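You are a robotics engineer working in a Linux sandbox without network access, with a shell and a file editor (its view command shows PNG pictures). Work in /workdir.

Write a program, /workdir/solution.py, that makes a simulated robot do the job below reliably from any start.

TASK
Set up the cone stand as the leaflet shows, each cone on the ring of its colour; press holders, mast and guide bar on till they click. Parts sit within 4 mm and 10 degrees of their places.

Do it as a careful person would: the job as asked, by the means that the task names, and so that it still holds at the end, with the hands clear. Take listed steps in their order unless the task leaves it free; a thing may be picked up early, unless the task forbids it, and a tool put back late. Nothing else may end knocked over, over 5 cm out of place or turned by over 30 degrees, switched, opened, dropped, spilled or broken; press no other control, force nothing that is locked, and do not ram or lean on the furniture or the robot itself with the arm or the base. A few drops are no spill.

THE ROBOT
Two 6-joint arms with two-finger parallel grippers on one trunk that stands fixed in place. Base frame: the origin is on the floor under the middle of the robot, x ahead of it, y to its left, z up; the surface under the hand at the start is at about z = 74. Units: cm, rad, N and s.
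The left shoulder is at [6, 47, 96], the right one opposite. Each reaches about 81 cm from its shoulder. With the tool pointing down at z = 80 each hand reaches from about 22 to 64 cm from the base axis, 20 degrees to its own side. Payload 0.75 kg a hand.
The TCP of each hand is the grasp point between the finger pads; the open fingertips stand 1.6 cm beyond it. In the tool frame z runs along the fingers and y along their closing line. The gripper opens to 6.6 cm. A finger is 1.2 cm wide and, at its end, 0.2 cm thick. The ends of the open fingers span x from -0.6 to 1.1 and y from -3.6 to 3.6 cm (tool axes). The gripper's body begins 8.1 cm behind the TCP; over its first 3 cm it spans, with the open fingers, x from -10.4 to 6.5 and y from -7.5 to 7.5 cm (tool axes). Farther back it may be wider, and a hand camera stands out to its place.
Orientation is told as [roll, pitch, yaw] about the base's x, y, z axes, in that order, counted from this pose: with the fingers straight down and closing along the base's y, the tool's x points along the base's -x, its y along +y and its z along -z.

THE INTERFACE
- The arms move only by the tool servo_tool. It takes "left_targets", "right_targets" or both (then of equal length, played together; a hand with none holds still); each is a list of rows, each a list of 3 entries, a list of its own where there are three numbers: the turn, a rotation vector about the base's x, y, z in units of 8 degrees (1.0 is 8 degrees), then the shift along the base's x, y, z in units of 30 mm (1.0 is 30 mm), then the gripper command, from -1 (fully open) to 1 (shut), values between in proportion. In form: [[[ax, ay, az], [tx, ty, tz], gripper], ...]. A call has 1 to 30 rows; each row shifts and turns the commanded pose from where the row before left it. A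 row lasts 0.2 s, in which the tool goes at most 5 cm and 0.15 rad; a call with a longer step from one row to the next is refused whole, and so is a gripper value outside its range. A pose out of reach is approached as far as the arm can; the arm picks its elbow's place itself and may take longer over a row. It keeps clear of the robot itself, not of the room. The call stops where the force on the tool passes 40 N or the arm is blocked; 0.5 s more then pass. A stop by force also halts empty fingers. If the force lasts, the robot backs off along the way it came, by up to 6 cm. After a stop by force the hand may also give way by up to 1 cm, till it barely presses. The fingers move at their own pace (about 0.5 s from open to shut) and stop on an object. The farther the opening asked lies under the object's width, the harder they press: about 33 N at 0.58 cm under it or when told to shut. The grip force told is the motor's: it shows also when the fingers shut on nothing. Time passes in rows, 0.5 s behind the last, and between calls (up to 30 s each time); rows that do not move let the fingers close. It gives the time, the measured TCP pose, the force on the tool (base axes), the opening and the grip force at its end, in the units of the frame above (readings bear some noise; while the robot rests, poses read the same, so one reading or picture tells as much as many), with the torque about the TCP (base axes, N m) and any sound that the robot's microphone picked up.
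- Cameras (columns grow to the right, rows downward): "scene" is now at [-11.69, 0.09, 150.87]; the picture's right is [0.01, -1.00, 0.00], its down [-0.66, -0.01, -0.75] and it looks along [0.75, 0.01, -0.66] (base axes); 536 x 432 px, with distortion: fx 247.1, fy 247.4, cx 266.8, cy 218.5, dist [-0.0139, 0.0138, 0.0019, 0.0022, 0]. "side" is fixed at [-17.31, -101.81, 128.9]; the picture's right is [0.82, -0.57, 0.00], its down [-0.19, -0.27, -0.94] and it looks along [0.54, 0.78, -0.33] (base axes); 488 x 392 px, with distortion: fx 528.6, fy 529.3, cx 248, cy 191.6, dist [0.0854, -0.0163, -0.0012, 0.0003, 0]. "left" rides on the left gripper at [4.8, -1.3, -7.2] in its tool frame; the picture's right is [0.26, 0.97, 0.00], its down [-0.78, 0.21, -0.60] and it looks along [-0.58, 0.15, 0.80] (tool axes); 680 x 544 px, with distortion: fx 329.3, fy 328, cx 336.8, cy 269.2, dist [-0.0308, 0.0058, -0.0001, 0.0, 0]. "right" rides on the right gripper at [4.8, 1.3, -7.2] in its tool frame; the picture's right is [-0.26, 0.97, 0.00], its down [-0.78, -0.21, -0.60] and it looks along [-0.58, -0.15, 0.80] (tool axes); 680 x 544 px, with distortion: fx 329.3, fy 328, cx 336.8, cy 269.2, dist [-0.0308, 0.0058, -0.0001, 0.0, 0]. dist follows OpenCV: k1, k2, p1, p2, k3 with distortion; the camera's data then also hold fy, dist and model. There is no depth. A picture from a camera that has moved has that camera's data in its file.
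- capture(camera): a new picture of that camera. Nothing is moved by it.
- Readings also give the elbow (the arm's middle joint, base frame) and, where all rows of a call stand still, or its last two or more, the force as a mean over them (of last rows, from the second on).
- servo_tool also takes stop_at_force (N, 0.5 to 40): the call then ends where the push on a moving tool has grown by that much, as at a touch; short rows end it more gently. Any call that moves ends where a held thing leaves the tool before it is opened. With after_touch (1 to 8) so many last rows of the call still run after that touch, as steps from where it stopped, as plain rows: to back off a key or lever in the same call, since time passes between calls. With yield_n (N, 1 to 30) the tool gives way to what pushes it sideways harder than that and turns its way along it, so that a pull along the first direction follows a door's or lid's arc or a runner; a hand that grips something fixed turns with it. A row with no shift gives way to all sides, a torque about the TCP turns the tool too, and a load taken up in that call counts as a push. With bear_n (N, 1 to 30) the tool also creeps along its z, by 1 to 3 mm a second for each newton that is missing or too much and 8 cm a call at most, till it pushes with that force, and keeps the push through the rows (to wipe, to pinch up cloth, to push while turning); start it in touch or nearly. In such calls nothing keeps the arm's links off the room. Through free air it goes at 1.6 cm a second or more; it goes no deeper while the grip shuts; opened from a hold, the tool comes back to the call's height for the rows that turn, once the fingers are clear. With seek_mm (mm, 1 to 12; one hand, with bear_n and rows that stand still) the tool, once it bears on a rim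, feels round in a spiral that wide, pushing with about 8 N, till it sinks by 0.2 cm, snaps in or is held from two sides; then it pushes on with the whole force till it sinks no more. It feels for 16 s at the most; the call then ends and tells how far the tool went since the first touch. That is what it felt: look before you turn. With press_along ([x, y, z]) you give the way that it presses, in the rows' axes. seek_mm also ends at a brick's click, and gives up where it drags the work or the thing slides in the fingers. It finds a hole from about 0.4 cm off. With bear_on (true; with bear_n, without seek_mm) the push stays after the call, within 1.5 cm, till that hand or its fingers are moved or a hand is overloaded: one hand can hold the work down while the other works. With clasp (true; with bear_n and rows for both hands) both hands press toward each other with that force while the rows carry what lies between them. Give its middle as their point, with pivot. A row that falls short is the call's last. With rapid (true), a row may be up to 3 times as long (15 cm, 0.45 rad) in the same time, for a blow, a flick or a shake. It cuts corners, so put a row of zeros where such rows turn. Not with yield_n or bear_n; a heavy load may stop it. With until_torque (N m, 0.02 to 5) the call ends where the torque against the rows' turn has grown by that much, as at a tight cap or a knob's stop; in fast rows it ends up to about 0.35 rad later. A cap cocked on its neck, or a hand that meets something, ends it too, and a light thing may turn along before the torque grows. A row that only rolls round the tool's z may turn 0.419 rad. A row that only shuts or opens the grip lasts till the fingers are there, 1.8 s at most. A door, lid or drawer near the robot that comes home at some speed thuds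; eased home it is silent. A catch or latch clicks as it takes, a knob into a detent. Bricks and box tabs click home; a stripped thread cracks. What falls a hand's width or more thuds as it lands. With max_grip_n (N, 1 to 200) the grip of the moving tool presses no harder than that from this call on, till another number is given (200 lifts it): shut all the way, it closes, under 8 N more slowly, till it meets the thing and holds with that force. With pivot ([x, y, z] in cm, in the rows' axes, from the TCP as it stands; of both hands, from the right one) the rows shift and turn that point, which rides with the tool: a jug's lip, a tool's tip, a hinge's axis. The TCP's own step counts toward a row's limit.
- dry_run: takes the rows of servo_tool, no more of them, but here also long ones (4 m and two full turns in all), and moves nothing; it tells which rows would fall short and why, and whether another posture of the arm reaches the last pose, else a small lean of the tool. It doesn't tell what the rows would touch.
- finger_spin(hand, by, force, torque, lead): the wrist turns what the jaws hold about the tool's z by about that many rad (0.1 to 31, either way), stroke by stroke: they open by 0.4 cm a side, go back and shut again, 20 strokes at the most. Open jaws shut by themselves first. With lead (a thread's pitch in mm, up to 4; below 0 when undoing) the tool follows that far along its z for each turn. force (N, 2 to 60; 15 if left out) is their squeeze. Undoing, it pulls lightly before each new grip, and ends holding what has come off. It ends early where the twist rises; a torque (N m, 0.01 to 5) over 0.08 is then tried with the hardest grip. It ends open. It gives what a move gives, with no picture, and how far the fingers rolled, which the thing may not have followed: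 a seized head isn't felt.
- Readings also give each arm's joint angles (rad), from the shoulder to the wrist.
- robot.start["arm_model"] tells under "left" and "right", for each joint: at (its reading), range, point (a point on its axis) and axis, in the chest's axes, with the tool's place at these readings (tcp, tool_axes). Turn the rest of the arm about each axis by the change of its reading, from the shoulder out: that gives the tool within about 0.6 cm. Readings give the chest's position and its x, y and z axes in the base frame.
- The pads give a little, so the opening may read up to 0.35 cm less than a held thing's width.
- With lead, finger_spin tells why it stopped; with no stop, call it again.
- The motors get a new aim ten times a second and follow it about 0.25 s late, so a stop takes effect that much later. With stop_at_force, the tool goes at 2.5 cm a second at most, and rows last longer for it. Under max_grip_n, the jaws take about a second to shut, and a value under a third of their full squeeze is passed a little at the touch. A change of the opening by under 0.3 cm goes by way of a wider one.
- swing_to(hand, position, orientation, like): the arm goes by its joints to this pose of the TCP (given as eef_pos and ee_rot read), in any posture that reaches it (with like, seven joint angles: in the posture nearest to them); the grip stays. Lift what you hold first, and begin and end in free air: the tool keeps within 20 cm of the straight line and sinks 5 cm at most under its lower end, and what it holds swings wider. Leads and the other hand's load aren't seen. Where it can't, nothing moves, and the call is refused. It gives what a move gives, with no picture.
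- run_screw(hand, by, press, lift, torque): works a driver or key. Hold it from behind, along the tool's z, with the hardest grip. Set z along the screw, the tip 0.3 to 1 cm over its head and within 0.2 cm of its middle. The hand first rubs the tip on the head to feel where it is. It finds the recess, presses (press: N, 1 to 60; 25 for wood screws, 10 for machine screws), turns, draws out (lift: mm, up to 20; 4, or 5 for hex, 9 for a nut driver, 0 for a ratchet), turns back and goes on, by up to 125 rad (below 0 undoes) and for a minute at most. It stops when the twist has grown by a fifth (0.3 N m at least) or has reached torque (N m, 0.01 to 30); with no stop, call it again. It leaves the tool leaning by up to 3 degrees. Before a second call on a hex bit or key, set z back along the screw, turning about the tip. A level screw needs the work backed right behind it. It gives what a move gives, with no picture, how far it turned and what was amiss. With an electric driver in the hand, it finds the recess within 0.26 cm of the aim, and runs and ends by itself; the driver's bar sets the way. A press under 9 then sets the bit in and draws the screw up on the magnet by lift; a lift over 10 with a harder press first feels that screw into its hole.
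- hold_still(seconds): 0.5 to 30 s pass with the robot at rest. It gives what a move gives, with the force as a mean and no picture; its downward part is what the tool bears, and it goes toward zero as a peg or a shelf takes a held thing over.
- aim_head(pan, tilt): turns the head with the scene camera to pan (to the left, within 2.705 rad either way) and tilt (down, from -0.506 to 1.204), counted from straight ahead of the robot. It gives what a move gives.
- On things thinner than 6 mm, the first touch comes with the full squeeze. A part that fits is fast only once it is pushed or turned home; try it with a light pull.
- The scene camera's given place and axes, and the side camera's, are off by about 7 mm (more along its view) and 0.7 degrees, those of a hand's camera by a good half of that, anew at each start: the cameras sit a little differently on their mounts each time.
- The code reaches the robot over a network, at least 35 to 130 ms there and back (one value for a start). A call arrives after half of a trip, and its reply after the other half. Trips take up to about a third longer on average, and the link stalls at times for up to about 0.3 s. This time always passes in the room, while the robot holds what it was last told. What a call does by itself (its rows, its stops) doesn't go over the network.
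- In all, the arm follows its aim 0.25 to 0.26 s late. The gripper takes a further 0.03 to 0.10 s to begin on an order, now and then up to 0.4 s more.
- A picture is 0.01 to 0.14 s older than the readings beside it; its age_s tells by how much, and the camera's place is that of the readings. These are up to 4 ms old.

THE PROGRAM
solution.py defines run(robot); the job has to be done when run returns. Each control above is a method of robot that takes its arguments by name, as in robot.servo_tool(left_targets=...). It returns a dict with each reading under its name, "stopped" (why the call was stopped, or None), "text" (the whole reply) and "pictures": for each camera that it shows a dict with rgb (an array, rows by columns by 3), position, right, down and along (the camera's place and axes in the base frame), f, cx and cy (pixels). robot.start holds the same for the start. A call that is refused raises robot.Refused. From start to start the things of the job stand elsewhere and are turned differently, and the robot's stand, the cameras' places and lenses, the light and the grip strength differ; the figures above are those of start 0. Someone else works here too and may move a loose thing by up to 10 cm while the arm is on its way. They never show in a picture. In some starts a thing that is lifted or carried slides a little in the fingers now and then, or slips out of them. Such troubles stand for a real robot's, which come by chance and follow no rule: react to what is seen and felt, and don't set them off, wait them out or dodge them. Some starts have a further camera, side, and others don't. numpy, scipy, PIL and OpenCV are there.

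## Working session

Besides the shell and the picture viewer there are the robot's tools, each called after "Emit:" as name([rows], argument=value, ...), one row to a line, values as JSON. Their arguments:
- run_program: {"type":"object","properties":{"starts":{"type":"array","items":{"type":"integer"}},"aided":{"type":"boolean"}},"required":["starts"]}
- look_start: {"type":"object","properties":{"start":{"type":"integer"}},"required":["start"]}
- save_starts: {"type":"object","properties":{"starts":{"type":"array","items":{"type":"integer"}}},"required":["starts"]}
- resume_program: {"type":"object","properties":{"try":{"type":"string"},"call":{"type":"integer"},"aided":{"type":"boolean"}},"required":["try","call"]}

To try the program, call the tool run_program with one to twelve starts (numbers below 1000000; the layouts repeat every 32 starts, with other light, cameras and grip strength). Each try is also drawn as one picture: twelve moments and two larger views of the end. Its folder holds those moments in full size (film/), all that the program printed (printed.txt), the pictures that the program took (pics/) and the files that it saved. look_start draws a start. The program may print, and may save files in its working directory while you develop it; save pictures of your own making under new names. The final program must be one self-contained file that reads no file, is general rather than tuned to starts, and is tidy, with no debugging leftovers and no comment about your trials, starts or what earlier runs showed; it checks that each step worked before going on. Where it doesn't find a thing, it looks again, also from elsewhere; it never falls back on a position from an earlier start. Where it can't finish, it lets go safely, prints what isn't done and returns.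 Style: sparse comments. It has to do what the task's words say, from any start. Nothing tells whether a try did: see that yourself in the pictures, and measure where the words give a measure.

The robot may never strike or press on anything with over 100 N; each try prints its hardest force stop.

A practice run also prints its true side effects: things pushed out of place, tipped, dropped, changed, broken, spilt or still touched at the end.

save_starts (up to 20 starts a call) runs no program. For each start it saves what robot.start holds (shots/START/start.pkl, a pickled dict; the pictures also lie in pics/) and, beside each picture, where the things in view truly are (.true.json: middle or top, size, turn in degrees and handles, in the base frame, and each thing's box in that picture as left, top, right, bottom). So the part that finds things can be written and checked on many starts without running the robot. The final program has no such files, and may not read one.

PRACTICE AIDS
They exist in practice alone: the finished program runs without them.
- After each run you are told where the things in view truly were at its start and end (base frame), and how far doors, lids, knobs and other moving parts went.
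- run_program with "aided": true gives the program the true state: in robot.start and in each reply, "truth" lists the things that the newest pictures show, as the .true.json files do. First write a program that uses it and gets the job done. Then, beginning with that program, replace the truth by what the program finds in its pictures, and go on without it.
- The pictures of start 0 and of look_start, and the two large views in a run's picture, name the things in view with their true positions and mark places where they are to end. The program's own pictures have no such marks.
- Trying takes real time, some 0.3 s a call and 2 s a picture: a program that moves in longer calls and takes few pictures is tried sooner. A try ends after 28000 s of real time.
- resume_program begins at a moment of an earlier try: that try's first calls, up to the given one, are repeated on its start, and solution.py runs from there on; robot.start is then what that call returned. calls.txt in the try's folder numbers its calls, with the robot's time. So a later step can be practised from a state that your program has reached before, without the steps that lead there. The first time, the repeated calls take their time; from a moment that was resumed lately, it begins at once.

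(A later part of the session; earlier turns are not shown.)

```bash
cd /workdir && n=$(grep -n "^laid" runs/029_start0/trace.txt | cut -d: -f1); sed -n "$((n-14)),\$p" runs/029_start0/trace.txt | sed 's/ base \[.*//' | cut -c1-170 | head -150
```

```text
        mas true [47.6, 0.7, 81.0] tilt 90/90 err [ 0.87 -0.41 -0.02]
    slide right: F [-1.0, -0.2, -0.5] gap 0.84
    slide right: F [0.6, 0.7, -1.3] gap 0.84
    slide right: F [-1.9, -2.7, 0.2] gap 2.93
[38 t98 r118] search 
  look 12 scene
  look 13 right base True 0.05 0.1 hol+0.88 gre+0.82 blu+0.57 gui+0.96 0.5s
      new mas true [50.5, 0.6, 76.0] tilt 91/90 err [ 1.03 -0.35 -0.16]
[43 t112 r132] shove the mast
  look 14 left base True 0.23 0.2 mas+1.00 gui+0.53 3.2s
        mas true [51.4, 3.5, 76.0] tilt 91/90 err [ 0.85 -3.18  0.05]
    slide left: F [-1.2, 1.9, -0.2] gap 0.01
    slide left: F [-4.8, 3.4, 1.9] gap 0.01
    slide left: F [1.3, -1.9, -1.7] gap 0.01
laid
[49 t136 r158] search 
  look 15 scene
  look 16 right base True 0.04 0.1 hol+0.86 yel+0.77 gui+0.81 0.4s
  look 17 left base True 0.04 0.0 hol+0.88 hol+0.94 gre+0.78 gui+0.76 0.6s
  look 18 left base True 0.06 0.1 hol+0.88 gre+0.93 gui+0.96 0.4s
  look 19 right base None 0.0 0.0 hol+0.85 gui+0.94 0.2s
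  look 20 right base True 0.11 0.1 hol+0.88 yel+0.85 gui+0.79 0.3s
      new mas true [52.7, 3.5, 76.0] tilt 91/89 err [ 0.73 -0.4   0.15]
[65 t182 r209] shove the mast
  look 21 left base True 0.04 0.1 mas+0.83 1.9s
        mas true [52.7, 3.5, 76.0] tilt 91/89 err [ 1.06 -0.39  0.37]
    slide left: F [0.4, -0.9, 0.0] gap 0.01
    slide left: F [0.2, -0.4, 0.0] gap 0.01
    slide left: F [-1.3, 1.6, 0.0] gap 0.01
Trouble: no grip on the mast
[72 t212 r241] search 
  look 22 scene
  look 23 right base True 0.04 0.1 hol+0.88 yel+0.84 gui+0.83 0.4s
  look 24 left base True 0.04 0.1 hol+0.84 gre+0.85 gui+0.84 0.3s
  look 25 left base True 0.03 0.1 hol+0.90 gre+0.94 gui+1.00 0.4s
  look 26 right base None 0.0 0.0 hol+0.81 gui+0.93 0.3s
  look 27 right base True 0.03 0.1 hol+0.87 yel+0.87 gui+0.77 0.4s
      new mas true [52.2, 3.5, 76.0] tilt 91/89 err [ 0.52 -0.49  0.16]
[88 t259 r296] shove the mast
  look 28 left base True 0.04 0.1 mas+1.00 1.3s
        mas true [52.2, 3.5, 76.0] tilt 91/90 err [ 0.79 -0.48  0.05]
    slide left: F [-2.7, 4.1, -0.4] gap 0.0
    slide left: F [4.1, -3.3, 3.4] gap 0.0
    slide left: F [-1.4, 1.5, -1.0] gap 0.0
Trouble: no grip on the mast
[95 t288 r328] search 
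  look 29 scene
  look 30 right base True 0.03 0.1 hol+0.83 gre+0.74 blu+0.66 gui+0.97 0.7s
      new mas true [50.6, 3.5, 76.0] tilt 91/90 err [ 0.59 -0.59  0.03]
    choose_grip the mast: -0.83 right pinch [-0.13  0.48 11.5 ] z [ 0.24 -0.91 -0.34] toolz [ 0.25  0.36 -0.9 ]
[100 t302 r343] take right the mast
  look 31 right base True 0.05 0.1 mas+0.80 gui+0.64 2.5s
        mas true [50.6, 3.5, 76.0] tilt 91/89 err [ 0.76 -0.38  0.14]
    slide right: F [4.2, 4.5, -0.1] gap 3.33
    slide right: F [-6.6, -7.2, 1.8] gap 3.33
    >> out of reach
Trouble: the hand missed the mast
[109 t326 r369] search 
  look 32 scene
  look 33 right base True 0.04 0.1 hol+0.87 gre+0.82 blu+0.62 gui+0.91 0.4s
      new mas true [50.8, 3.6, 76.0] tilt 91/90 err [ 0.5  -0.53  0.07]
    choose_grip the mast: -0.52 left pinch [-0.13  0.48 14.  ] z [ 0.26 -0.97 -0.  ] toolz [ 0.25  0.   -0.97]
[115 t346 r389] take left the mast
  look 34 left base True 0.09 0.1 mas+0.99 gui+0.70 1.2s
        mas true [50.8, 3.6, 76.0] tilt 91/90 err [ 0.77 -0.47  0.08]
    slide left: F [-5.2, 5.2, 1.0] gap 3.38
Trouble: the left arm can't reach
    choose_grip the mast: -0.96 right pinch [-0.13  0.48 11.5 ] z [ 0.24 -0.91 -0.34] toolz [ 0.22  0.36 -0.91]
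[122 t368 r410] take right the mast
  look 35 right base True 0.02 0.1 mas+0.96 gui+0.66 3.3s
        mas true [50.8, 3.6, 76.0] tilt 91/91 err [ 0.8  -0.25 -0.05]
    slide right: F [3.0, 3.7, -0.4] gap 3.39
    slide right: F [-5.8, -6.4, 0.5] gap 3.39
    slide right: F [5.8, 6.9, -1.7] gap 0.89
  look 36 right base True 0.03 0.0 mas+0.86 gui+0.78 0.5s
        mas true [50.9, 3.5, 79.4] tilt 90/90 err [ 0.78 -0.21  0.08]
[131 t389 r440] hand_over right the mast
  look 37 right base True 0.05 0.1 mas+0.98 gui+0.80 1.4s
        mas true [50.1, -8.7, 92.0] tilt 10/10 err [ 0.76 -0.51 -0.15]
[134 t401 r457] take left the mast
  look 38 left base None 0.0 0.0 mas+0.74 gui+0.74 1.6s
        mas true [50.1, -8.8, 91.9] tilt 10/9 err [ 0.46 -0.66 -0.47]
    slide left: F [1.7, -0.8, -0.4] gap 3.37
    slide left: F [-1.4, 0.3, -0.4] gap 3.37
    slide right: F [3.1, 1.4, 0.2] gap 3.38
  look 39 left base None 0.0 0.0 mas+0.75 0.4s
        mas true [49.9, -8.7, 91.9] tilt 8/12 err [ 0.89 -1.05  0.04]
[143 t422 r487] insert left the mast
  look 40 left base None 0.0 0.0 mas+0.76 0.4s
        mas true [57.7, 1.2, 94.4] tilt 4/2 err [ 0.9  -0.81 -0.16]
  look 41 right base True 0.06 0.1 mas+0.96 gui+0.73 3.2s
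        mas true [57.7, 1.1, 94.5] tilt 4/4 err [ 1.1  -0.29 -0.02]
  look 42 right base True 0.06 0.1 hol+0.97 gre+0.84 mas+0.92 gui+0.69 1.7s
        mas true [57.7, 1.1, 94.6] tilt 4/4 err [ 1.06 -0.39  0.02]
Trouble: the mast has turned in the hand
  look 43 left base None 0.0 0.0 mas+0.93 0.1s
        mas true [57.7, 1.2, 100.6] tilt 4/4 err [ 0.85 -0.45 -0.04]
[153 t455 r532] hand_over left the mast
  look 44 left base None 0.0 0.0 mas+0.98 0.1s
        mas true [45.1, -2.6, 90.2] tilt 26/26 err [ 0.96 -0.31  0.04]
[156 t466 r547] take right the mast
  look 45 right base True 0.09 0.3 mas+0.92 gui+0.95 0.4s
        mas true [45.1, -2.6, 90.2] tilt 26/25 err [ 0.78 -0.32  0.02]
    slide right: F [2.9, 1.1, 0.5] gap 3.35
    slide right: F [0.0, 0.3, 0.2] gap 3.35
    slide left: F [0.0, -0.6, -0.6] gap 3.38
  look 46 right base True 0.03 0.0 hol+0.91 mas+1.00 gui+1.00 0.3s
        mas true [45.0, -2.6, 90.4] tilt 26/26 err [ 0.84 -0.39 -0.01]
[165 t484 r571] insert right the mast
  look 47 right base None 0.0 0.0 mas+0.97 0.2s
        mas true [57.9, 0.6, 94.4] tilt 0/1 err [ 0.83 -0.5  -0.  ]
  look 48 left base True 0.08 0.2 mas+1.00 gui+0.93 1.2s
        mas true [57.9, 0.6, 94.5] tilt 0/1 err [ 1.02 -0.51  0.03]
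  look 49 left base True 0.07 0.0 mas+0.93 0.2s
        mas true [57.9, 0.6, 94.5] tilt 0/0 err [ 1.01 -0.52  0.1 ]
    slide right: F [0.9, 1.7, -1.9] gap 0.83 off [0.13 0.02 3.39] true [58.0, 0.6, 93.6] tilt 1/0 err [ 0.95 -0.58  0.09]
  look 50 left base True 0.0 0.0 mas+0.94 0.2s
        mas true [58.0, 0.6, 93.6] tilt 1/0 err [ 0.96 -0.53  0.08]
    lower right the mast: F [0.9, 1.7, -1.4] gap 0.88 off [-0.05 -0.13  1.54] true [58.0, 0.6, 91.8] tilt 1/1 err [ 0.95 -0.5   0.04]
  look 51 left base True 0.0 0.0 mas+0.97 0.2s
        mas true [58.0, 0.6, 91.8] tilt 1/1 err [ 1.01 -0.49  0.02]
    slide right: F [-0.8, -0.2, -0.5] gap 0.88 off [0.15 0.03 0.51] true [58.0, 0.5, 90.8] tilt 0/0 err [ 1.01 -0.46  0.01]
    >> heard snap stopped None
    push 4: F [-1.0, -2.0, 7.7] moved [ 0.06 -0.05 -0.51]
    press right the mast left: F [-1.0, -2.0, 7.7] gap 0.88 off [ 0.16  0.01 -0.01] true [58.0, 0.5, 90.3] tilt 0/0 err [ 1.06 -0.5  -0.01]
    slide right: F [0.2, -0.1, -0.4] gap 2.96
    choose_grip the guide bar: 1.31 left pinch [0.  0.  1.1] z [ 0.   -0.5  -0.87] toolz [ 0.01 -0.5  -0.87]
[185 t539 r649] take left the guide bar
  look 52 left base None 0.0 0.0 hol+1.00 gui+0.90 0.3s
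        gui true [41.7, 0.5, 76.3] tilt 0/0 err [ 0.82 -0.41  0.08]
    slide left: F [-1.1, 0.8, 0.1] gap 3.58
    slide left: F [0.1, 0.9, -0.1] gap 3.58
    slide left: F [3.2, -2.8, -1.9] gap 1.48
  look 53 left base None 0.0 0.0 gui+0.97 0.2s
        gui true [41.8, 0.4, 80.6] tilt 0/4 err [ 0.81 -0.47  0.06]
[192 t554 r667] hand_over left the guide bar
  look 54 left base None 0.0 0.0 gui+0.56 3.8s
        gui true [37.5, 5.9, 92.7] tilt 36/41 err [ 0.89 -0.32  0.08]
[194 t558 r680] take right the guide bar
  look 55 right base True 0.04 0.1 hol+1.00 hol+0.91 gui+0.76 0.4s
        gui true [37.5, 5.9, 92.7] tilt 36/40 err [ 1.05 -0.19 -0.1 ]
    slide right: F [-0.6, -0.9, 0.1] gap 3.58
    slide right: F [1.2, 2.2, -0.2] gap 3.58
    slide left: F [4.5, -3.2, 1.6] gap 3.61
  look 56 right base True 0.05 0.0 hol+1.00 gui+0.79 0.4s
        gui true [37.5, 5.9, 92.8] tilt 38/37 err [ 0.88 -0.35  0.01]
[203 t582 r715] insert right the guide bar
  look 57 right base None 0.0 0.0 gui+0.79 0.1s
        gui true [57.9, 0.5, 105.8] tilt 1/0 err [ 0.94 -0.45  0.09]
        seated mas True [np.float64(0.99)] true [58.0, 0.5, 90.3] tilt 0/0 err [ 0.81 -0.52 -0.01]
```

```bash
cd /workdir && n=$(grep -n "^laid" runs/029_start1/trace.txt | cut -d: -f1); sed -n "$((n)),\$p" runs/029_start1/trace.txt | sed 's/ base \[.*//; s/ hol[+-][0-9.]*//g; s/ gui[+-][0-9.]*//g' | cut -c1-150 | head -175
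```

```text
laid
[50 t134 r157] search 
  look 15 scene
  look 16 left base True 0.06 0.1 gre+0.76 0.3s
  look 17 left base None 0.0 0.0 gre-0.27 0.2s
      new blu true [39.0, 31.3, 79.3] tilt 0/0 err [ 0.16  0.39 -0.08]
  look 18 left base True 0.01 0.0 gre+0.74 blu+0.85 0.4s
  look 19 left base True 0.08 0.1 blu+0.77 0.4s
  look 20 left base None 0.0 0.0 gre+0.67 blu-0.41 0.4s
  look 21 left base True 0.05 0.1 gre+0.57 blu+0.72 0.4s
      new mas true [37.6, -9.8, 76.0] tilt 91/91 err [0.12 1.04 0.38]
[65 t171 r204] shove the mast
  look 22 right base True 0.04 0.2 mas+1.00 1.4s
        mas true [37.6, -9.8, 76.0] tilt 91/91 err [0.19 1.04 0.24]
    slide right: F [-0.3, -0.8, 0.4] gap 0.0
    slide right: F [1.4, 1.6, 1.5] gap 0.0
    slide right: F [0.6, 0.4, -1.2] gap 0.0
Trouble: no grip on the mast
[71 t197 r237] search 
  look 23 scene
  look 24 right base True 0.01 0.1 0.3s
      new mas true [35.1, -9.5, 76.0] tilt 91/91 err [ 0.17  1.46 -0.  ]
    choose_grip the mast: 0.04 right pinch [ 0.13  0.48 14.  ] z [-0.24 -0.91 -0.34] toolz [ 0.21 -0.38 -0.9 ]
[76 t211 r255] take right the mast
  look 25 right base True 0.03 0.1 mas+0.97 2.1s
        mas true [35.1, -9.5, 76.0] tilt 91/91 err [0.4  1.38 0.04]
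    choose_grip the mast: -0.49 right pinch [ 0.13  0.48 11.5 ] z [-0.26 -0.97 -0.  ] toolz [ 0.26 -0.04 -0.96]
[78 t216 r264] take right the mast
  look 26 right base True 0.03 0.1 gre+0.98 blu+0.76 mas+0.95 2.9s
        mas true [35.1, -9.5, 76.0] tilt 91/90 err [ 0.4   1.36 -0.01]
    slide right: F [1.6, 2.0, -0.5] gap 3.41
    slide right: F [-1.6, -2.6, 3.0] gap 3.41
    slide right: F [1.3, 0.9, -1.2] gap 0.87
  look 27 right base True 0.04 0.0 gre+0.95 mas+0.85 1.7s
        mas true [35.2, -9.5, 80.4] tilt 91/89 err [0.36 1.41 0.06]
[86 t235 r293] hand_over right the mast
  look 28 right base True 0.12 0.3 blu+0.90 mas+0.86 0.5s
        mas true [31.7, 4.7, 91.3] tilt 89/91 err [ 1.32  0.43 -0.04]
[88 t242 r303] take left the mast
  look 29 left base True 0.06 0.1 mas+0.77 1.6s
        mas true [31.7, 4.8, 91.3] tilt 89/91 err [0.16 0.22 0.01]
    slide left: F [-1.8, 0.9, 0.0] gap 3.38
    slide left: F [-0.1, 0.9, -0.3] gap 3.38
    slide right: F [-0.6, -0.2, -0.1] gap 3.37
  look 30 left base None 0.0 0.0 mas+0.80 0.7s
        mas true [31.8, 4.7, 91.4] tilt 90/91 err [ 0.08  0.3  -0.04]
[96 t259 r327] insert left the mast
  look 31 left base None 0.0 0.0 mas+0.85 0.2s
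        mas true [43.0, -9.3, 94.8] tilt 179/1 err [ 0.31  0.32 -0.05]
  look 32 right base True 0.05 0.2 yel+0.81 mas-0.88 2.7s
        mas true [43.1, -9.4, 95.0] tilt 179/1 err [ 0.25  0.34 -0.03]
  look 33 right base True 0.02 0.0 yel+0.83 mas-0.93 3.1s
        mas true [43.1, -9.4, 95.0] tilt 179/1 err [ 0.26  0.32 -0.03]
Trouble: the mast wasn't seen over its seat
  look 34 left base None 0.0 0.0 mas+0.89 0.2s
        mas true [43.1, -9.5, 95.0] tilt 179/1 err [ 0.26  0.42 -0.02]
[105 t285 r371] insert left the mast
  look 35 left base None 0.0 0.0 mas+0.87 0.2s
        mas true [42.9, -9.6, 94.5] tilt 180/0 err [0.23 0.37 0.04]
  look 36 right base True 0.02 0.1 yel+0.82 mas-0.91 2.7s
        mas true [42.9, -9.6, 94.6] tilt 180/0 err [0.28 0.33 0.08]
  look 37 right base True 0.01 0.0 yel+0.82 mas-0.91 2.3s
        mas true [42.9, -9.6, 94.7] tilt 180/0 err [ 0.31  0.31 -0.  ]
    slide left: F [-0.6, 2.3, -0.5] gap 0.89 off [ 0.21 -0.05  3.31] true [43.1, -9.6, 93.6] tilt 180/0 err [0.35 0.41 0.01]
  look 38 right base True 0.01 0.0 yel+0.82 mas-0.95 3.2s
        mas true [43.1, -9.6, 93.7] tilt 180/0 err [ 0.35  0.41 -0.09]
    push 4: F [-0.2, 2.3, 6.9] moved [ 0.02 -0.02  0.01]
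    push 8: F [0.1, -1.4, 12.9] moved [ 0.11  0.07 -0.02]
    lower left the mast: F [0.1, -1.4, 12.9] gap 0.89 off [ 0.08 -0.23  2.17] true [43.0, -9.6, 92.5] tilt 179/0 err [ 0.38  0.26 -0.03]
  look 39 right base True 0.0 0.0 yel+0.82 mas-0.93 3.7s
        mas true [43.0, -9.6, 92.5] tilt 179/0 err [ 0.38  0.26 -0.03]
    slide left: F [-0.5, 2.5, -1.6] gap 0.89 off [ 0.2  -0.25  3.72] true [43.1, -9.7, 94.0] tilt 179/0 err [0.35 0.34 0.02]
  look 40 left base None 0.0 0.0 mas+0.87 0.2s
        mas true [43.1, -9.7, 94.0] tilt 179/0 err [0.35 0.36 0.02]
  look 41 right base True 0.0 0.0 yel+0.83 mas-0.91 2.7s
        mas true [43.1, -9.7, 94.1] tilt 179/0 err [ 0.35  0.33 -0.03]
  look 42 right base True 0.0 0.0 yel+0.81 mas-0.91 2.9s
        mas true [43.1, -9.7, 94.2] tilt 179/0 err [ 0.35  0.3  -0.03]
    slide left: F [2.2, -5.9, -0.4] gap 0.89 off [0.14 0.04 2.79] true [43.0, -9.5, 93.1] tilt 179/0 err [ 0.37  0.33 -0.01]
  look 43 right base True 0.0 0.0 yel+0.82 mas-0.95 2.8s
        mas true [43.0, -9.5, 93.1] tilt 179/0 err [ 0.37  0.33 -0.01]
    push 4: F [0.2, -0.5, 7.5] moved [0.07 0.01 0.01]
    push 8: F [-1.1, 4.3, 12.3] moved [ 0.13 -0.02 -0.05]
    lower left the mast: F [-1.1, 4.3, 12.3] gap 0.89 off [ 0.22 -0.25  2.12] true [43.1, -9.7, 92.4] tilt 178/0 err [0.42 0.28 0.02]
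  look 44 right base True 0.0 0.0 yel+0.82 mas-0.95 2.7s
        mas true [43.1, -9.7, 92.4] tilt 178/0 err [0.42 0.28 0.02]
    slide left: F [-0.1, 3.1, -3.1] gap 0.89 off [ 0.15 -0.23  3.38] true [43.1, -9.8, 93.7] tilt 178/0 err [ 0.41  0.35 -0.02]
  look 45 left base None 0.0 0.0 mas+0.87 0.2s
        mas true [43.1, -9.8, 93.7] tilt 178/1 err [ 0.4   0.37 -0.03]
  look 46 right base True 0.0 0.0 yel+0.82 mas-0.59 2.8s
        mas true [43.1, -9.8, 93.8] tilt 178/0 err [0.4  0.33 0.02]
  look 47 right base True 0.0 0.0 yel+0.80 mas-0.60 3.5s
        mas true [43.1, -9.8, 93.9] tilt 178/0 err [0.41 0.3  0.03]
    slide left: F [1.9, -4.1, -0.8] gap 0.89 off [0.05 0.05 2.8 ] true [43.0, -9.5, 93.1] tilt 178/0 err [0.34 0.34 0.  ]
  look 48 right base True 0.0 0.0 yel+0.81 mas-0.94 2.6s
        mas true [43.0, -9.5, 93.1] tilt 178/0 err [0.34 0.34 0.  ]
    push 4: F [0.3, -3.9, 9.4] moved [ 0.03  0.01 -0.03]
    push 8: F [0.9, 0.1, 11.2] moved [ 0.09  0.05 -0.01]
    lower left the mast: F [0.9, 0.1, 11.2] gap 0.89 off [ 0.23 -0.22  2.11] true [43.0, -9.6, 92.4] tilt 178/0 err [0.45 0.27 0.01]
  look 49 right base True 0.0 0.0 yel+0.82 mas-0.95 3.4s
        mas true [43.0, -9.6, 92.4] tilt 178/0 err [0.45 0.27 0.01]
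    slide left: F [-0.3, 1.7, -1.9] gap 0.89 off [ 0.2  -0.07  3.39] true [43.0, -9.5, 93.7] tilt 177/0 err [ 0.48  0.32 -0.01]
  look 50 left base None 0.0 0.0 mas+0.88 0.1s
        mas true [43.0, -9.5, 93.7] tilt 177/0 err [0.45 0.32 0.02]
  look 51 right base True 0.0 0.0 yel+0.83 mas-0.93 2.9s
        mas true [43.1, -9.5, 93.8] tilt 177/0 err [ 0.36  0.31 -0.03]
  look 52 right base True 0.0 0.0 yel+0.83 mas-0.94 2.6s
        mas true [43.1, -9.6, 93.9] tilt 178/0 err [0.38 0.38 0.01]
    slide left: F [-0.7, -0.3, -0.3] gap 0.89 off [ 0.25 -0.16  3.59] true [43.2, -9.6, 93.9] tilt 178/0 err [ 0.34  0.35 -0.01]
  look 53 right base True 0.0 0.0 yel+0.85 mas-0.59 3.2s
        mas true [43.2, -9.6, 93.9] tilt 178/0 err [ 0.33  0.35 -0.01]
    push 4: F [0.6, 1.7, 7.8] moved [ 0.11  0.07 -0.01]
    push 8: F [1.2, -1.4, 12.7] moved [ 0.1   0.03 -0.01]
    lower left the mast: F [1.2, -1.4, 12.7] gap 0.89 off [ 0.71 -0.39  2.13] true [43.4, -9.8, 92.4] tilt 177/1 err [0.5  0.34 0.03]
  look 54 right base True 0.0 0.0 yel+0.84 mas-0.94 4.5s
        mas true [43.4, -9.8, 92.4] tilt 177/1 err [0.5  0.34 0.03]
    slide left: F [0.5, 1.0, -1.1] gap 0.89 off [ 0.6  -0.39  3.29] true [43.3, -9.9, 93.6] tilt 177/0 err [ 0.49  0.38 -0.01]
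  look 55 left base None 0.0 0.0 mas+0.89 0.1s
        mas true [43.3, -9.9, 93.6] tilt 177/0 err [0.47 0.39 0.01]
  look 56 right base True 0.0 0.0 yel+0.83 mas-0.96 3.1s
        mas true [43.3, -9.9, 93.7] tilt 177/0 err [0.47 0.36 0.01]
  look 57 right base True 0.0 0.0 yel+0.83 mas-0.90 2.9s
        mas true [43.3, -9.9, 93.8] tilt 177/1 err [0.43 0.29 0.07]
    slide left: F [1.2, -1.5, -1.8] gap 0.89 off [-0.12 -0.07  2.95] true [42.7, -9.5, 93.2] tilt 176/0 err [0.44 0.32 0.05]
  look 58 right base True 0.0 0.0 yel+0.82 mas-0.98 3.2s
        mas true [42.7, -9.5, 93.2] tilt 176/0 err [0.44 0.32 0.05]
    push 4: F [0.6, 0.5, 7.9] moved [0.1  0.04 0.01]
    push 8: F [0.7, -0.5, 12.2] moved [ 0.07  0.08 -0.04]
    lower left the mast: F [0.7, -0.5, 12.2] gap 0.89 off [-0.04 -0.04  2.13] true [42.7, -9.5, 92.5] tilt 176/0 err [ 0.53  0.32 -0.07]
  look 59 right base True 0.0 0.0 yel+0.83 mas+0.97 2.4s
        mas true [42.7, -9.5, 92.5] tilt 176/5 err [ 0.19  0.35 -1.19]
    slide left: F [0.0, 1.0, -1.0] gap 0.89 off [-1.46 -0.08  3.77] true [42.7, -9.6, 95.2] tilt 176/5 err [ 0.14  0.35 -1.17]
  look 60 left base None 0.0 0.0 mas+0.88 0.1s
        mas true [42.7, -9.6, 95.2] tilt 176/4 err [ 0.14  0.35 -1.23]
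  look 61 right base True 0.0 0.0 yel+0.81 mas-0.86 2.3s
        mas true [42.7, -9.6, 95.2] tilt 176/4 err [ 0.14  0.36 -1.23]
  look 62 right base True 0.0 0.0 yel+0.84 mas-0.85 2.2s
        mas true [42.7, -9.6, 95.3] tilt 176/4 err [ 0.15  0.35 -1.21]
    slide left: F [0.7, -1.9, -0.5] gap 0.89 off [0.12 0.23 3.1 ] true [43.1, -9.3, 94.6] tilt 180/0 err [ 0.25  0.38 -1.2 ]
  look 63 right base True 0.0 0.0 yel+0.84 mas-0.91 2.5s
        mas true [43.1, -9.3, 94.6] tilt 180/0 err [ 0.25  0.38 -1.2 ]
    lower left the mast: F [-0.3, -0.6, -1.3] gap 0.89 off [-0.11  0.51  1.21] true [43.0, -9.4, 92.7] tilt 178/2 err [ 0.23  0.42 -1.19]
  look 64 right base True 0.0 0.0 yel+0.84 mas+0.96 1.0s
        mas true [43.0, -9.4, 92.7] tilt 178/3 err [ 0.29  0.48 -1.63]
    slide left: F [1.4, -3.3, -0.5] gap 0.89 off [-0.66 -0.13  0.45] true [42.2, -9.7, 92.4] tilt 176/0 err [ 0.41  0.46 -1.65]
    push 4: F [-1.2, 2.8, 7.8] moved [-0.11 -0.24 -0.14]
    push 8: F [-3.0, 3.5, 12.4] moved [-0.56 -0.43 -0.21]
  look 65 right base True 0.0 0.0 yel+0.82 mas+0.96 1.5s
        mas true [41.7, -10.3, 92.1] tilt 172/2 err [ 0.33  0.41 -2.26]
    push 13: F [-2.0, 0.8, 16.7] moved [-0.42 -0.41 -0.21]
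  look 66 right base True 0.0 0.0 yel+0.81 mas+0.91 1.2s
        mas true [41.4, -10.6, 92.0] tilt 170/1 err [ 0.25  0.36 -2.51]
    press left the mast right: F [0.8, -4.4, 1.0] gap 0.88 off [-1.39 -1.   -0.8 ] true [41.4, -10.6, 92.0] tilt 170/1 err [ 0.25  0.36 -2.51]
Trouble: the mast didn't click
  look 67 left base None 0.0 0.0 mas+0.94 0.1s
        mas true [41.4, -10.8, 97.5] tilt 172/6 err [ 0.29  0.55 -2.55]
[198 t485 r745] insert left the mast
  look 68 left base None 0.0 0.0 mas+0.94 0.2s
        mas true [43.3, -9.4, 96.9] tilt 177/0 err [ 0.21  0.35 -2.5 ]
  look 69 right base True 0.01 0.1 yel+0.82 mas-0.60 2.7s
        mas true [43.3, -9.5, 97.0] tilt 177/0 err [ 0.17  0.42 -2.6 ]
  look 70 right base True 0.05 0.1 mas-0.71 2.1s
        mas true [43.2, -9.5, 97.1] tilt 177/0 err [ 0.17  0.4  -2.45]
    slide left: F [1.3, -3.4, -0.8] gap 0.86 off [-0.04 -0.23  3.3 ] true [43.0, -9.7, 96.1] tilt 177/0 err [ 0.22  0.37 -2.5 ]
  look 71 right base True 0.01 0.1 mas-0.71 2.4s
        mas true [43.0, -9.7, 96.1] tilt 177/0 err [ 0.22  0.37 -2.5 ]
    lower left the mast: F [0.9, -0.7, -1.3] gap 0.86 off [-0.06  0.21  1.46] true [43.1, -9.7, 94.2] tilt 177/1 err [ 0.16  0.45 -2.45]
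  look 72 right base True 0.0 0.0 mas-0.88 2.4s
        mas true [43.1, -9.7, 94.2] tilt 177/1 err [ 0.16  0.45 -2.45]
    slide left: F [0.2, -0.2, -2.0] gap 0.86 off [0.01 0.2  0.18] true [43.0, -9.4, 93.0] tilt 177/0 err [ 0.23  0.42 -2.52]
    push 4: F [-0.2, -2.5, 5.5] moved [ 0.01  0.14 -0.49]
    push 8: F [-0.4, 3.1, 10.4] moved [-0.15  0.01 -0.06]
  look 73 right base True 0.01 0.0 mas+0.97 0.7s
        mas true [42.9, -9.3, 92.5] tilt 177/2 err [ 0.33  0.33 -2.65]
    push 13: F [-0.9, 4.0, 14.8] moved [ 0.14 -0.65 -0.06]
```

```bash
cd /workdir && python3 lv.py 029_start1 21,24,25,26,29,32 2>&1 | tail -3; cat lv.py | head -30; cat rp6.sh rp5.sh | head -30
```

```text
from dev import *
L=log(sys.argv[1]); idx=[int(i) for i in sys.argv[2].split(',')]; z=float(sys.argv[3]) if len(sys.argv)>3 else .9
ims=[]
for i in idx:
    l=L[i]
    if 'before' in l: l['parts']=[T if T is not None else b[0] for T,b in zip(l['parts'],l['before'])]
    ims.append(logshow(l,z))
mont(ims,'v/a.png',min(len(ims),3 if z<1 else 2),labels=idx)
export OMP_NUM_THREADS=1; (python3 rp6.py 025_start24,025_start2,025_start5,025_start7,025_start9,025_start10,025_start3,025_start11,025_start13 v/r1.pkl & python3 rp6.py 025_start20,025_start21,025_start31,024_start1,024_start17,024_start28,024_start29,024_start4,024_start8 v/r2.pkl; wait) 2>&1 | tail
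python3 - <<'F'
import pickle,numpy as np
np.set_printoptions(precision=2,suppress=True,linewidth=170)
R=pickle.load(open('v/r1.pkl','rb'))+pickle.load(open('v/r2.pkl','rb'))
for moved in (0,1):
  for k in ('right','along','WRONG','no','none'):
    A=np.array([r[4:] for r in R if r[3]==k and (r[2]>0)==moved],float)
    if len(A): print(moved,k,len(A),*([np.nanpercentile(x,[0,5,25,50,75,95,100]) for x in (A[:,0],A[:,0]-A[:,1],A[:,2])] if k[:2]!='no' else []))
F
export OMP_NUM_THREADS=1
(python3 rp5.py 025_start24,025_start2,025_start5,025_start7,025_start9,025_start10,025_start3,025_start11,025_start13 v/r1.pkl & python3 rp5.py 025_start20,025_start21,025_start31,024_start1,024_start17,024_start28,024_start29,024_start4,024_start8 v/r2.pkl; wait) 2>&1 | tail
python3 - <<'F'
import pickle,numpy as np
R=pickle.load(open('v/r1.pkl','rb'))+pickle.load(open('v/r2.pkl','rb'))
for k in ('far','near','own','obs'):
    S=[r for r in R if r[0]==k]; A=np.array([r[3:] for r in S],float); rms=lambda x:np.sqrt(np.nanmean(x**2)).round(2)
    print(k,len(S),'found',A[:,0].mean().round(2),'z',rms(A[:,1]),'->',rms(A[:,2]),'tilt',rms(A[:,3]),'->',rms(A[:,4]),'| worse:',[(r[1][2:3]+'_'+r[1][9:],r[2],round(float(r[5]),1),round(float(r[7]))) for r in S if abs(r[5])>abs(r[4])+.35 or abs(r[7])>abs(r[6])+2.5],'missed',[(r[1][9:],r[2]) for r in S if not r[3]][:8])
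F
```

View /workdir/v/a.png

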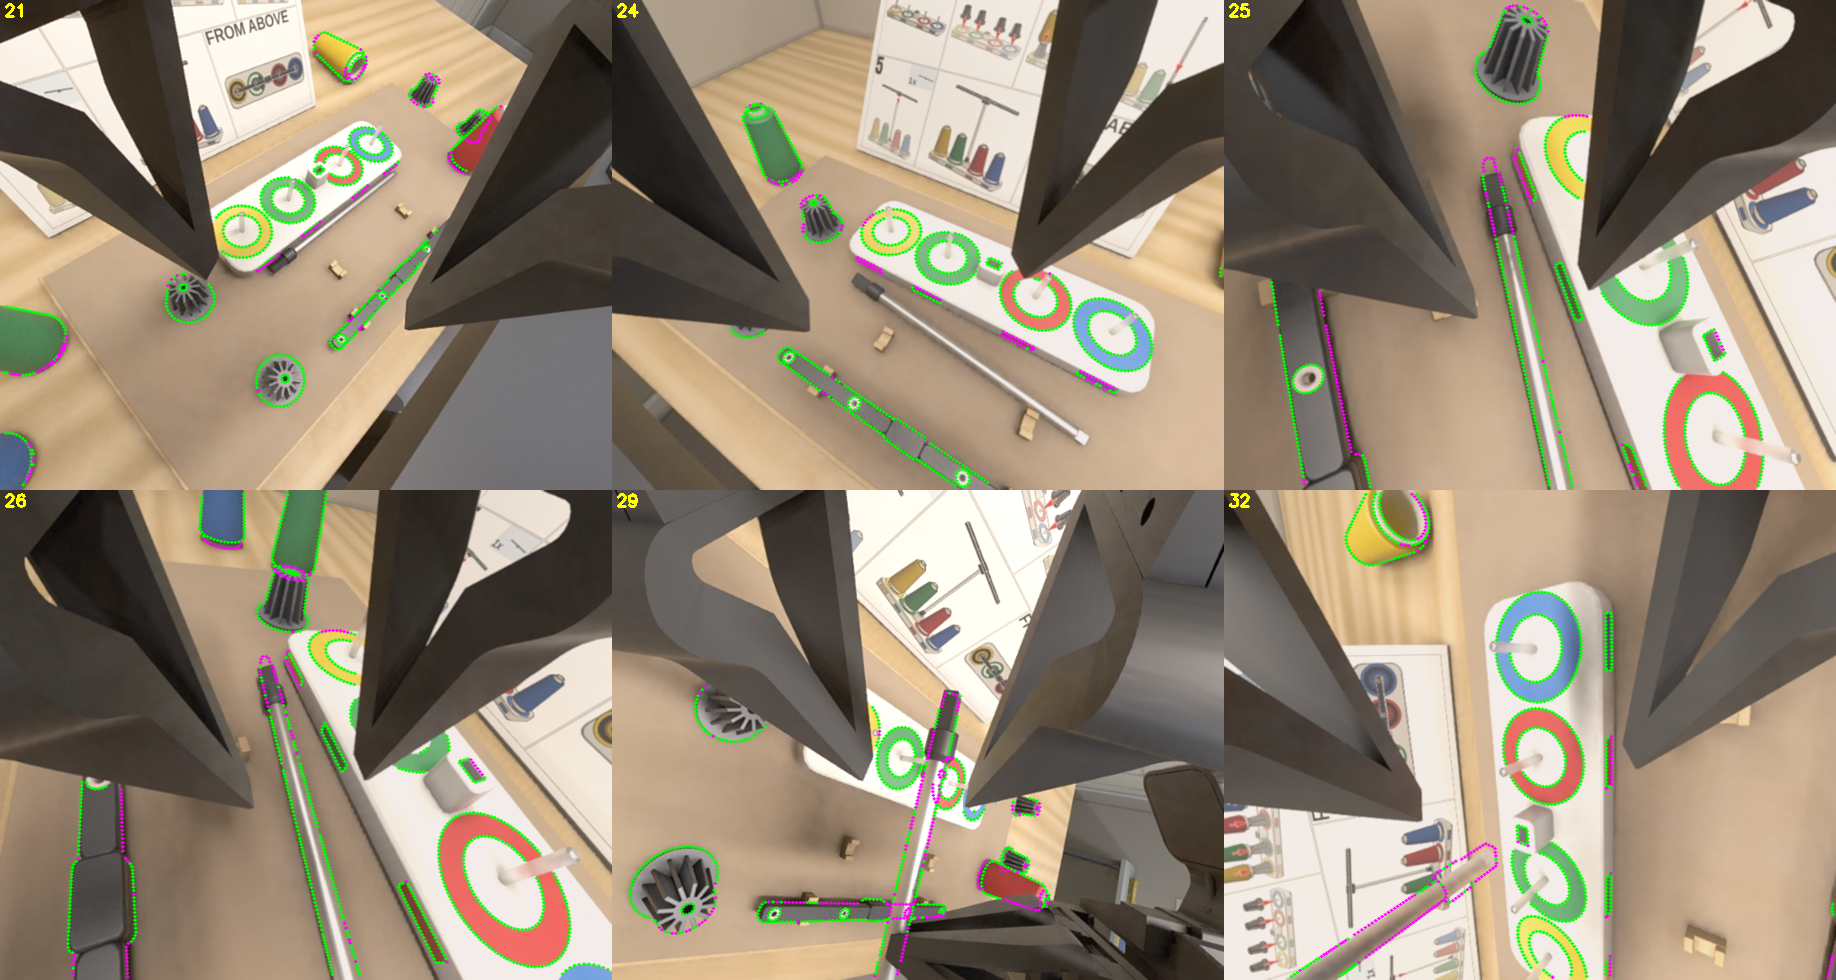

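```bash
cd /workdir && cat rep.py | head -40; cat rp3.py | head -50; sed -n 1,311p src/b_vision.py | grep -n "def \|^class" 
```

```text
# replays logged looks
from fake import *
def rig_at(L,i,n=0,prev=True):
    l=L[i]; j=Job(Fake(n)); s=L[i-1] if prev else l
    j.errors.x=s['x'].copy(); j.errors.cov=s['cov'].copy(); j.room.board=l['board']; j.room.leaflet=l['leaflet']; j.base_touched=True
    for a,(q,gap,T,m) in zip(j.arms,l['arms']): a.q=q; a.gap=gap; a.mount=m
    arm=getattr(j,l['cam']); 
    if prev and np.abs(arm.q-s['arms'][arm.side>0][0]).max()>.12: j.errors.moved_far(arm)
    for p,T in zip(j.parts,l['parts']):
        if T is None: continue
        loc=inv(l['B'])@T; p.put(T); p.blur(.2,2)
        if p.kind.round and abs(loc[0,3])<.3 and abs(loc[2,3])<.5 and min(abs(loc[1,3]-y) for y in PIN_Y.values())<.3 and loc[2,2]>.9999: p.bearer=j.errors; p.local=loc; p.fitted=True
    v=logview(l); v.T=arm.tool()@arm.mount
    return j,arm,v
# forgets the loose mast and bar in each logged look and lets identify find them again
from rep import *
import os
bad=tot=0
for d in sorted(glob.glob('runs/0[12]*/log.pkl')):
    run=d.split('/')[1]
    if int(run[:3])<int(sys.argv[1]) or int(run[:3])>int(sys.argv[2]): continue
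    L=log(run); out=[]
    for i,l in enumerate(L[:int(sys.argv[3])]):
        if l['tool'] is None or l.get('board') is None or not l['truth']: continue
        j,arm,v=rig_at(L,i,0,False); j.mast.forget(); j.bar.forget()
        for p in j.cones+j.holders:
            if not p.known: p.put(pose([0,200,0])); p.blur(1,1)
        j.identify(v,arm)
        for p,name,mid in ((j.mast,'mast',12.6),(j.bar,'bar',.85)):
            t=[t for t in l['truth'] if name in t['name']]
            if p.known and (not t or t[0]['centre'][2]<78):
                e=np.linalg.norm(apply(p.T,[0,0,mid])-t[0]['centre']) if t else 99; tilt=abs(np.degrees(angle(p.T[:3,2],EZ))-t[0]['tilt']) if t else 0
                tot+=1; wrong=e>2.3 or tilt>30; bad+=wrong; out.append(f'{i}{name[0]}'+(f'!({e:.1f},{tilt:.0f})' if wrong else ''))
    print(run,' '.join(out),flush=True)
print(bad,tot)
9:class Piece:
12:    def __init__(self, points, look, around=None, facing=None, weight=1.0, edges=True):
20:    def moved(self, T, trust):
29:    def hides(self, eye, X, margin=0.0, beyond=-0.12):
41:class View:
44:    def __init__(self, pic, gain=1.0):
57:    def eye(self):
60:    def regained(self, gain):
65:    def likeness(self, look):
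88:    def project(self, X):
99:    def depth(self, X):
102:    def rays(self, uv):
106:    def at_height(self, uv, z):
110:    def open_at(self, uv, border=3):
115:    def patch(self, point, half, scale):
123:    def blank(self):
126:    def paint(self, image, pieces, T, value=1):
136:def sample(image, uv):
141:def in_sight(view, X, others):
152:def outline(view, pieces, T, others=(), spacing=4.0):
187:def edge_gate(view, pieces, K, inner, outer):
213:def find_edges(view, pieces, K, uv, N, reach):
229:def best_shift(view, pieces, T, others, reach):
248:def spread(shift, twist, axes=None):
255:class Fit:
258:    def __init__(self, T, info, support=0.0, count=0):
262:def fit_model(view, pieces, T, prior, others=(), reaches=(8, 5, 3, 2), centre=None):
294:def search_model(view, pieces, T, prior, others, reach):
```

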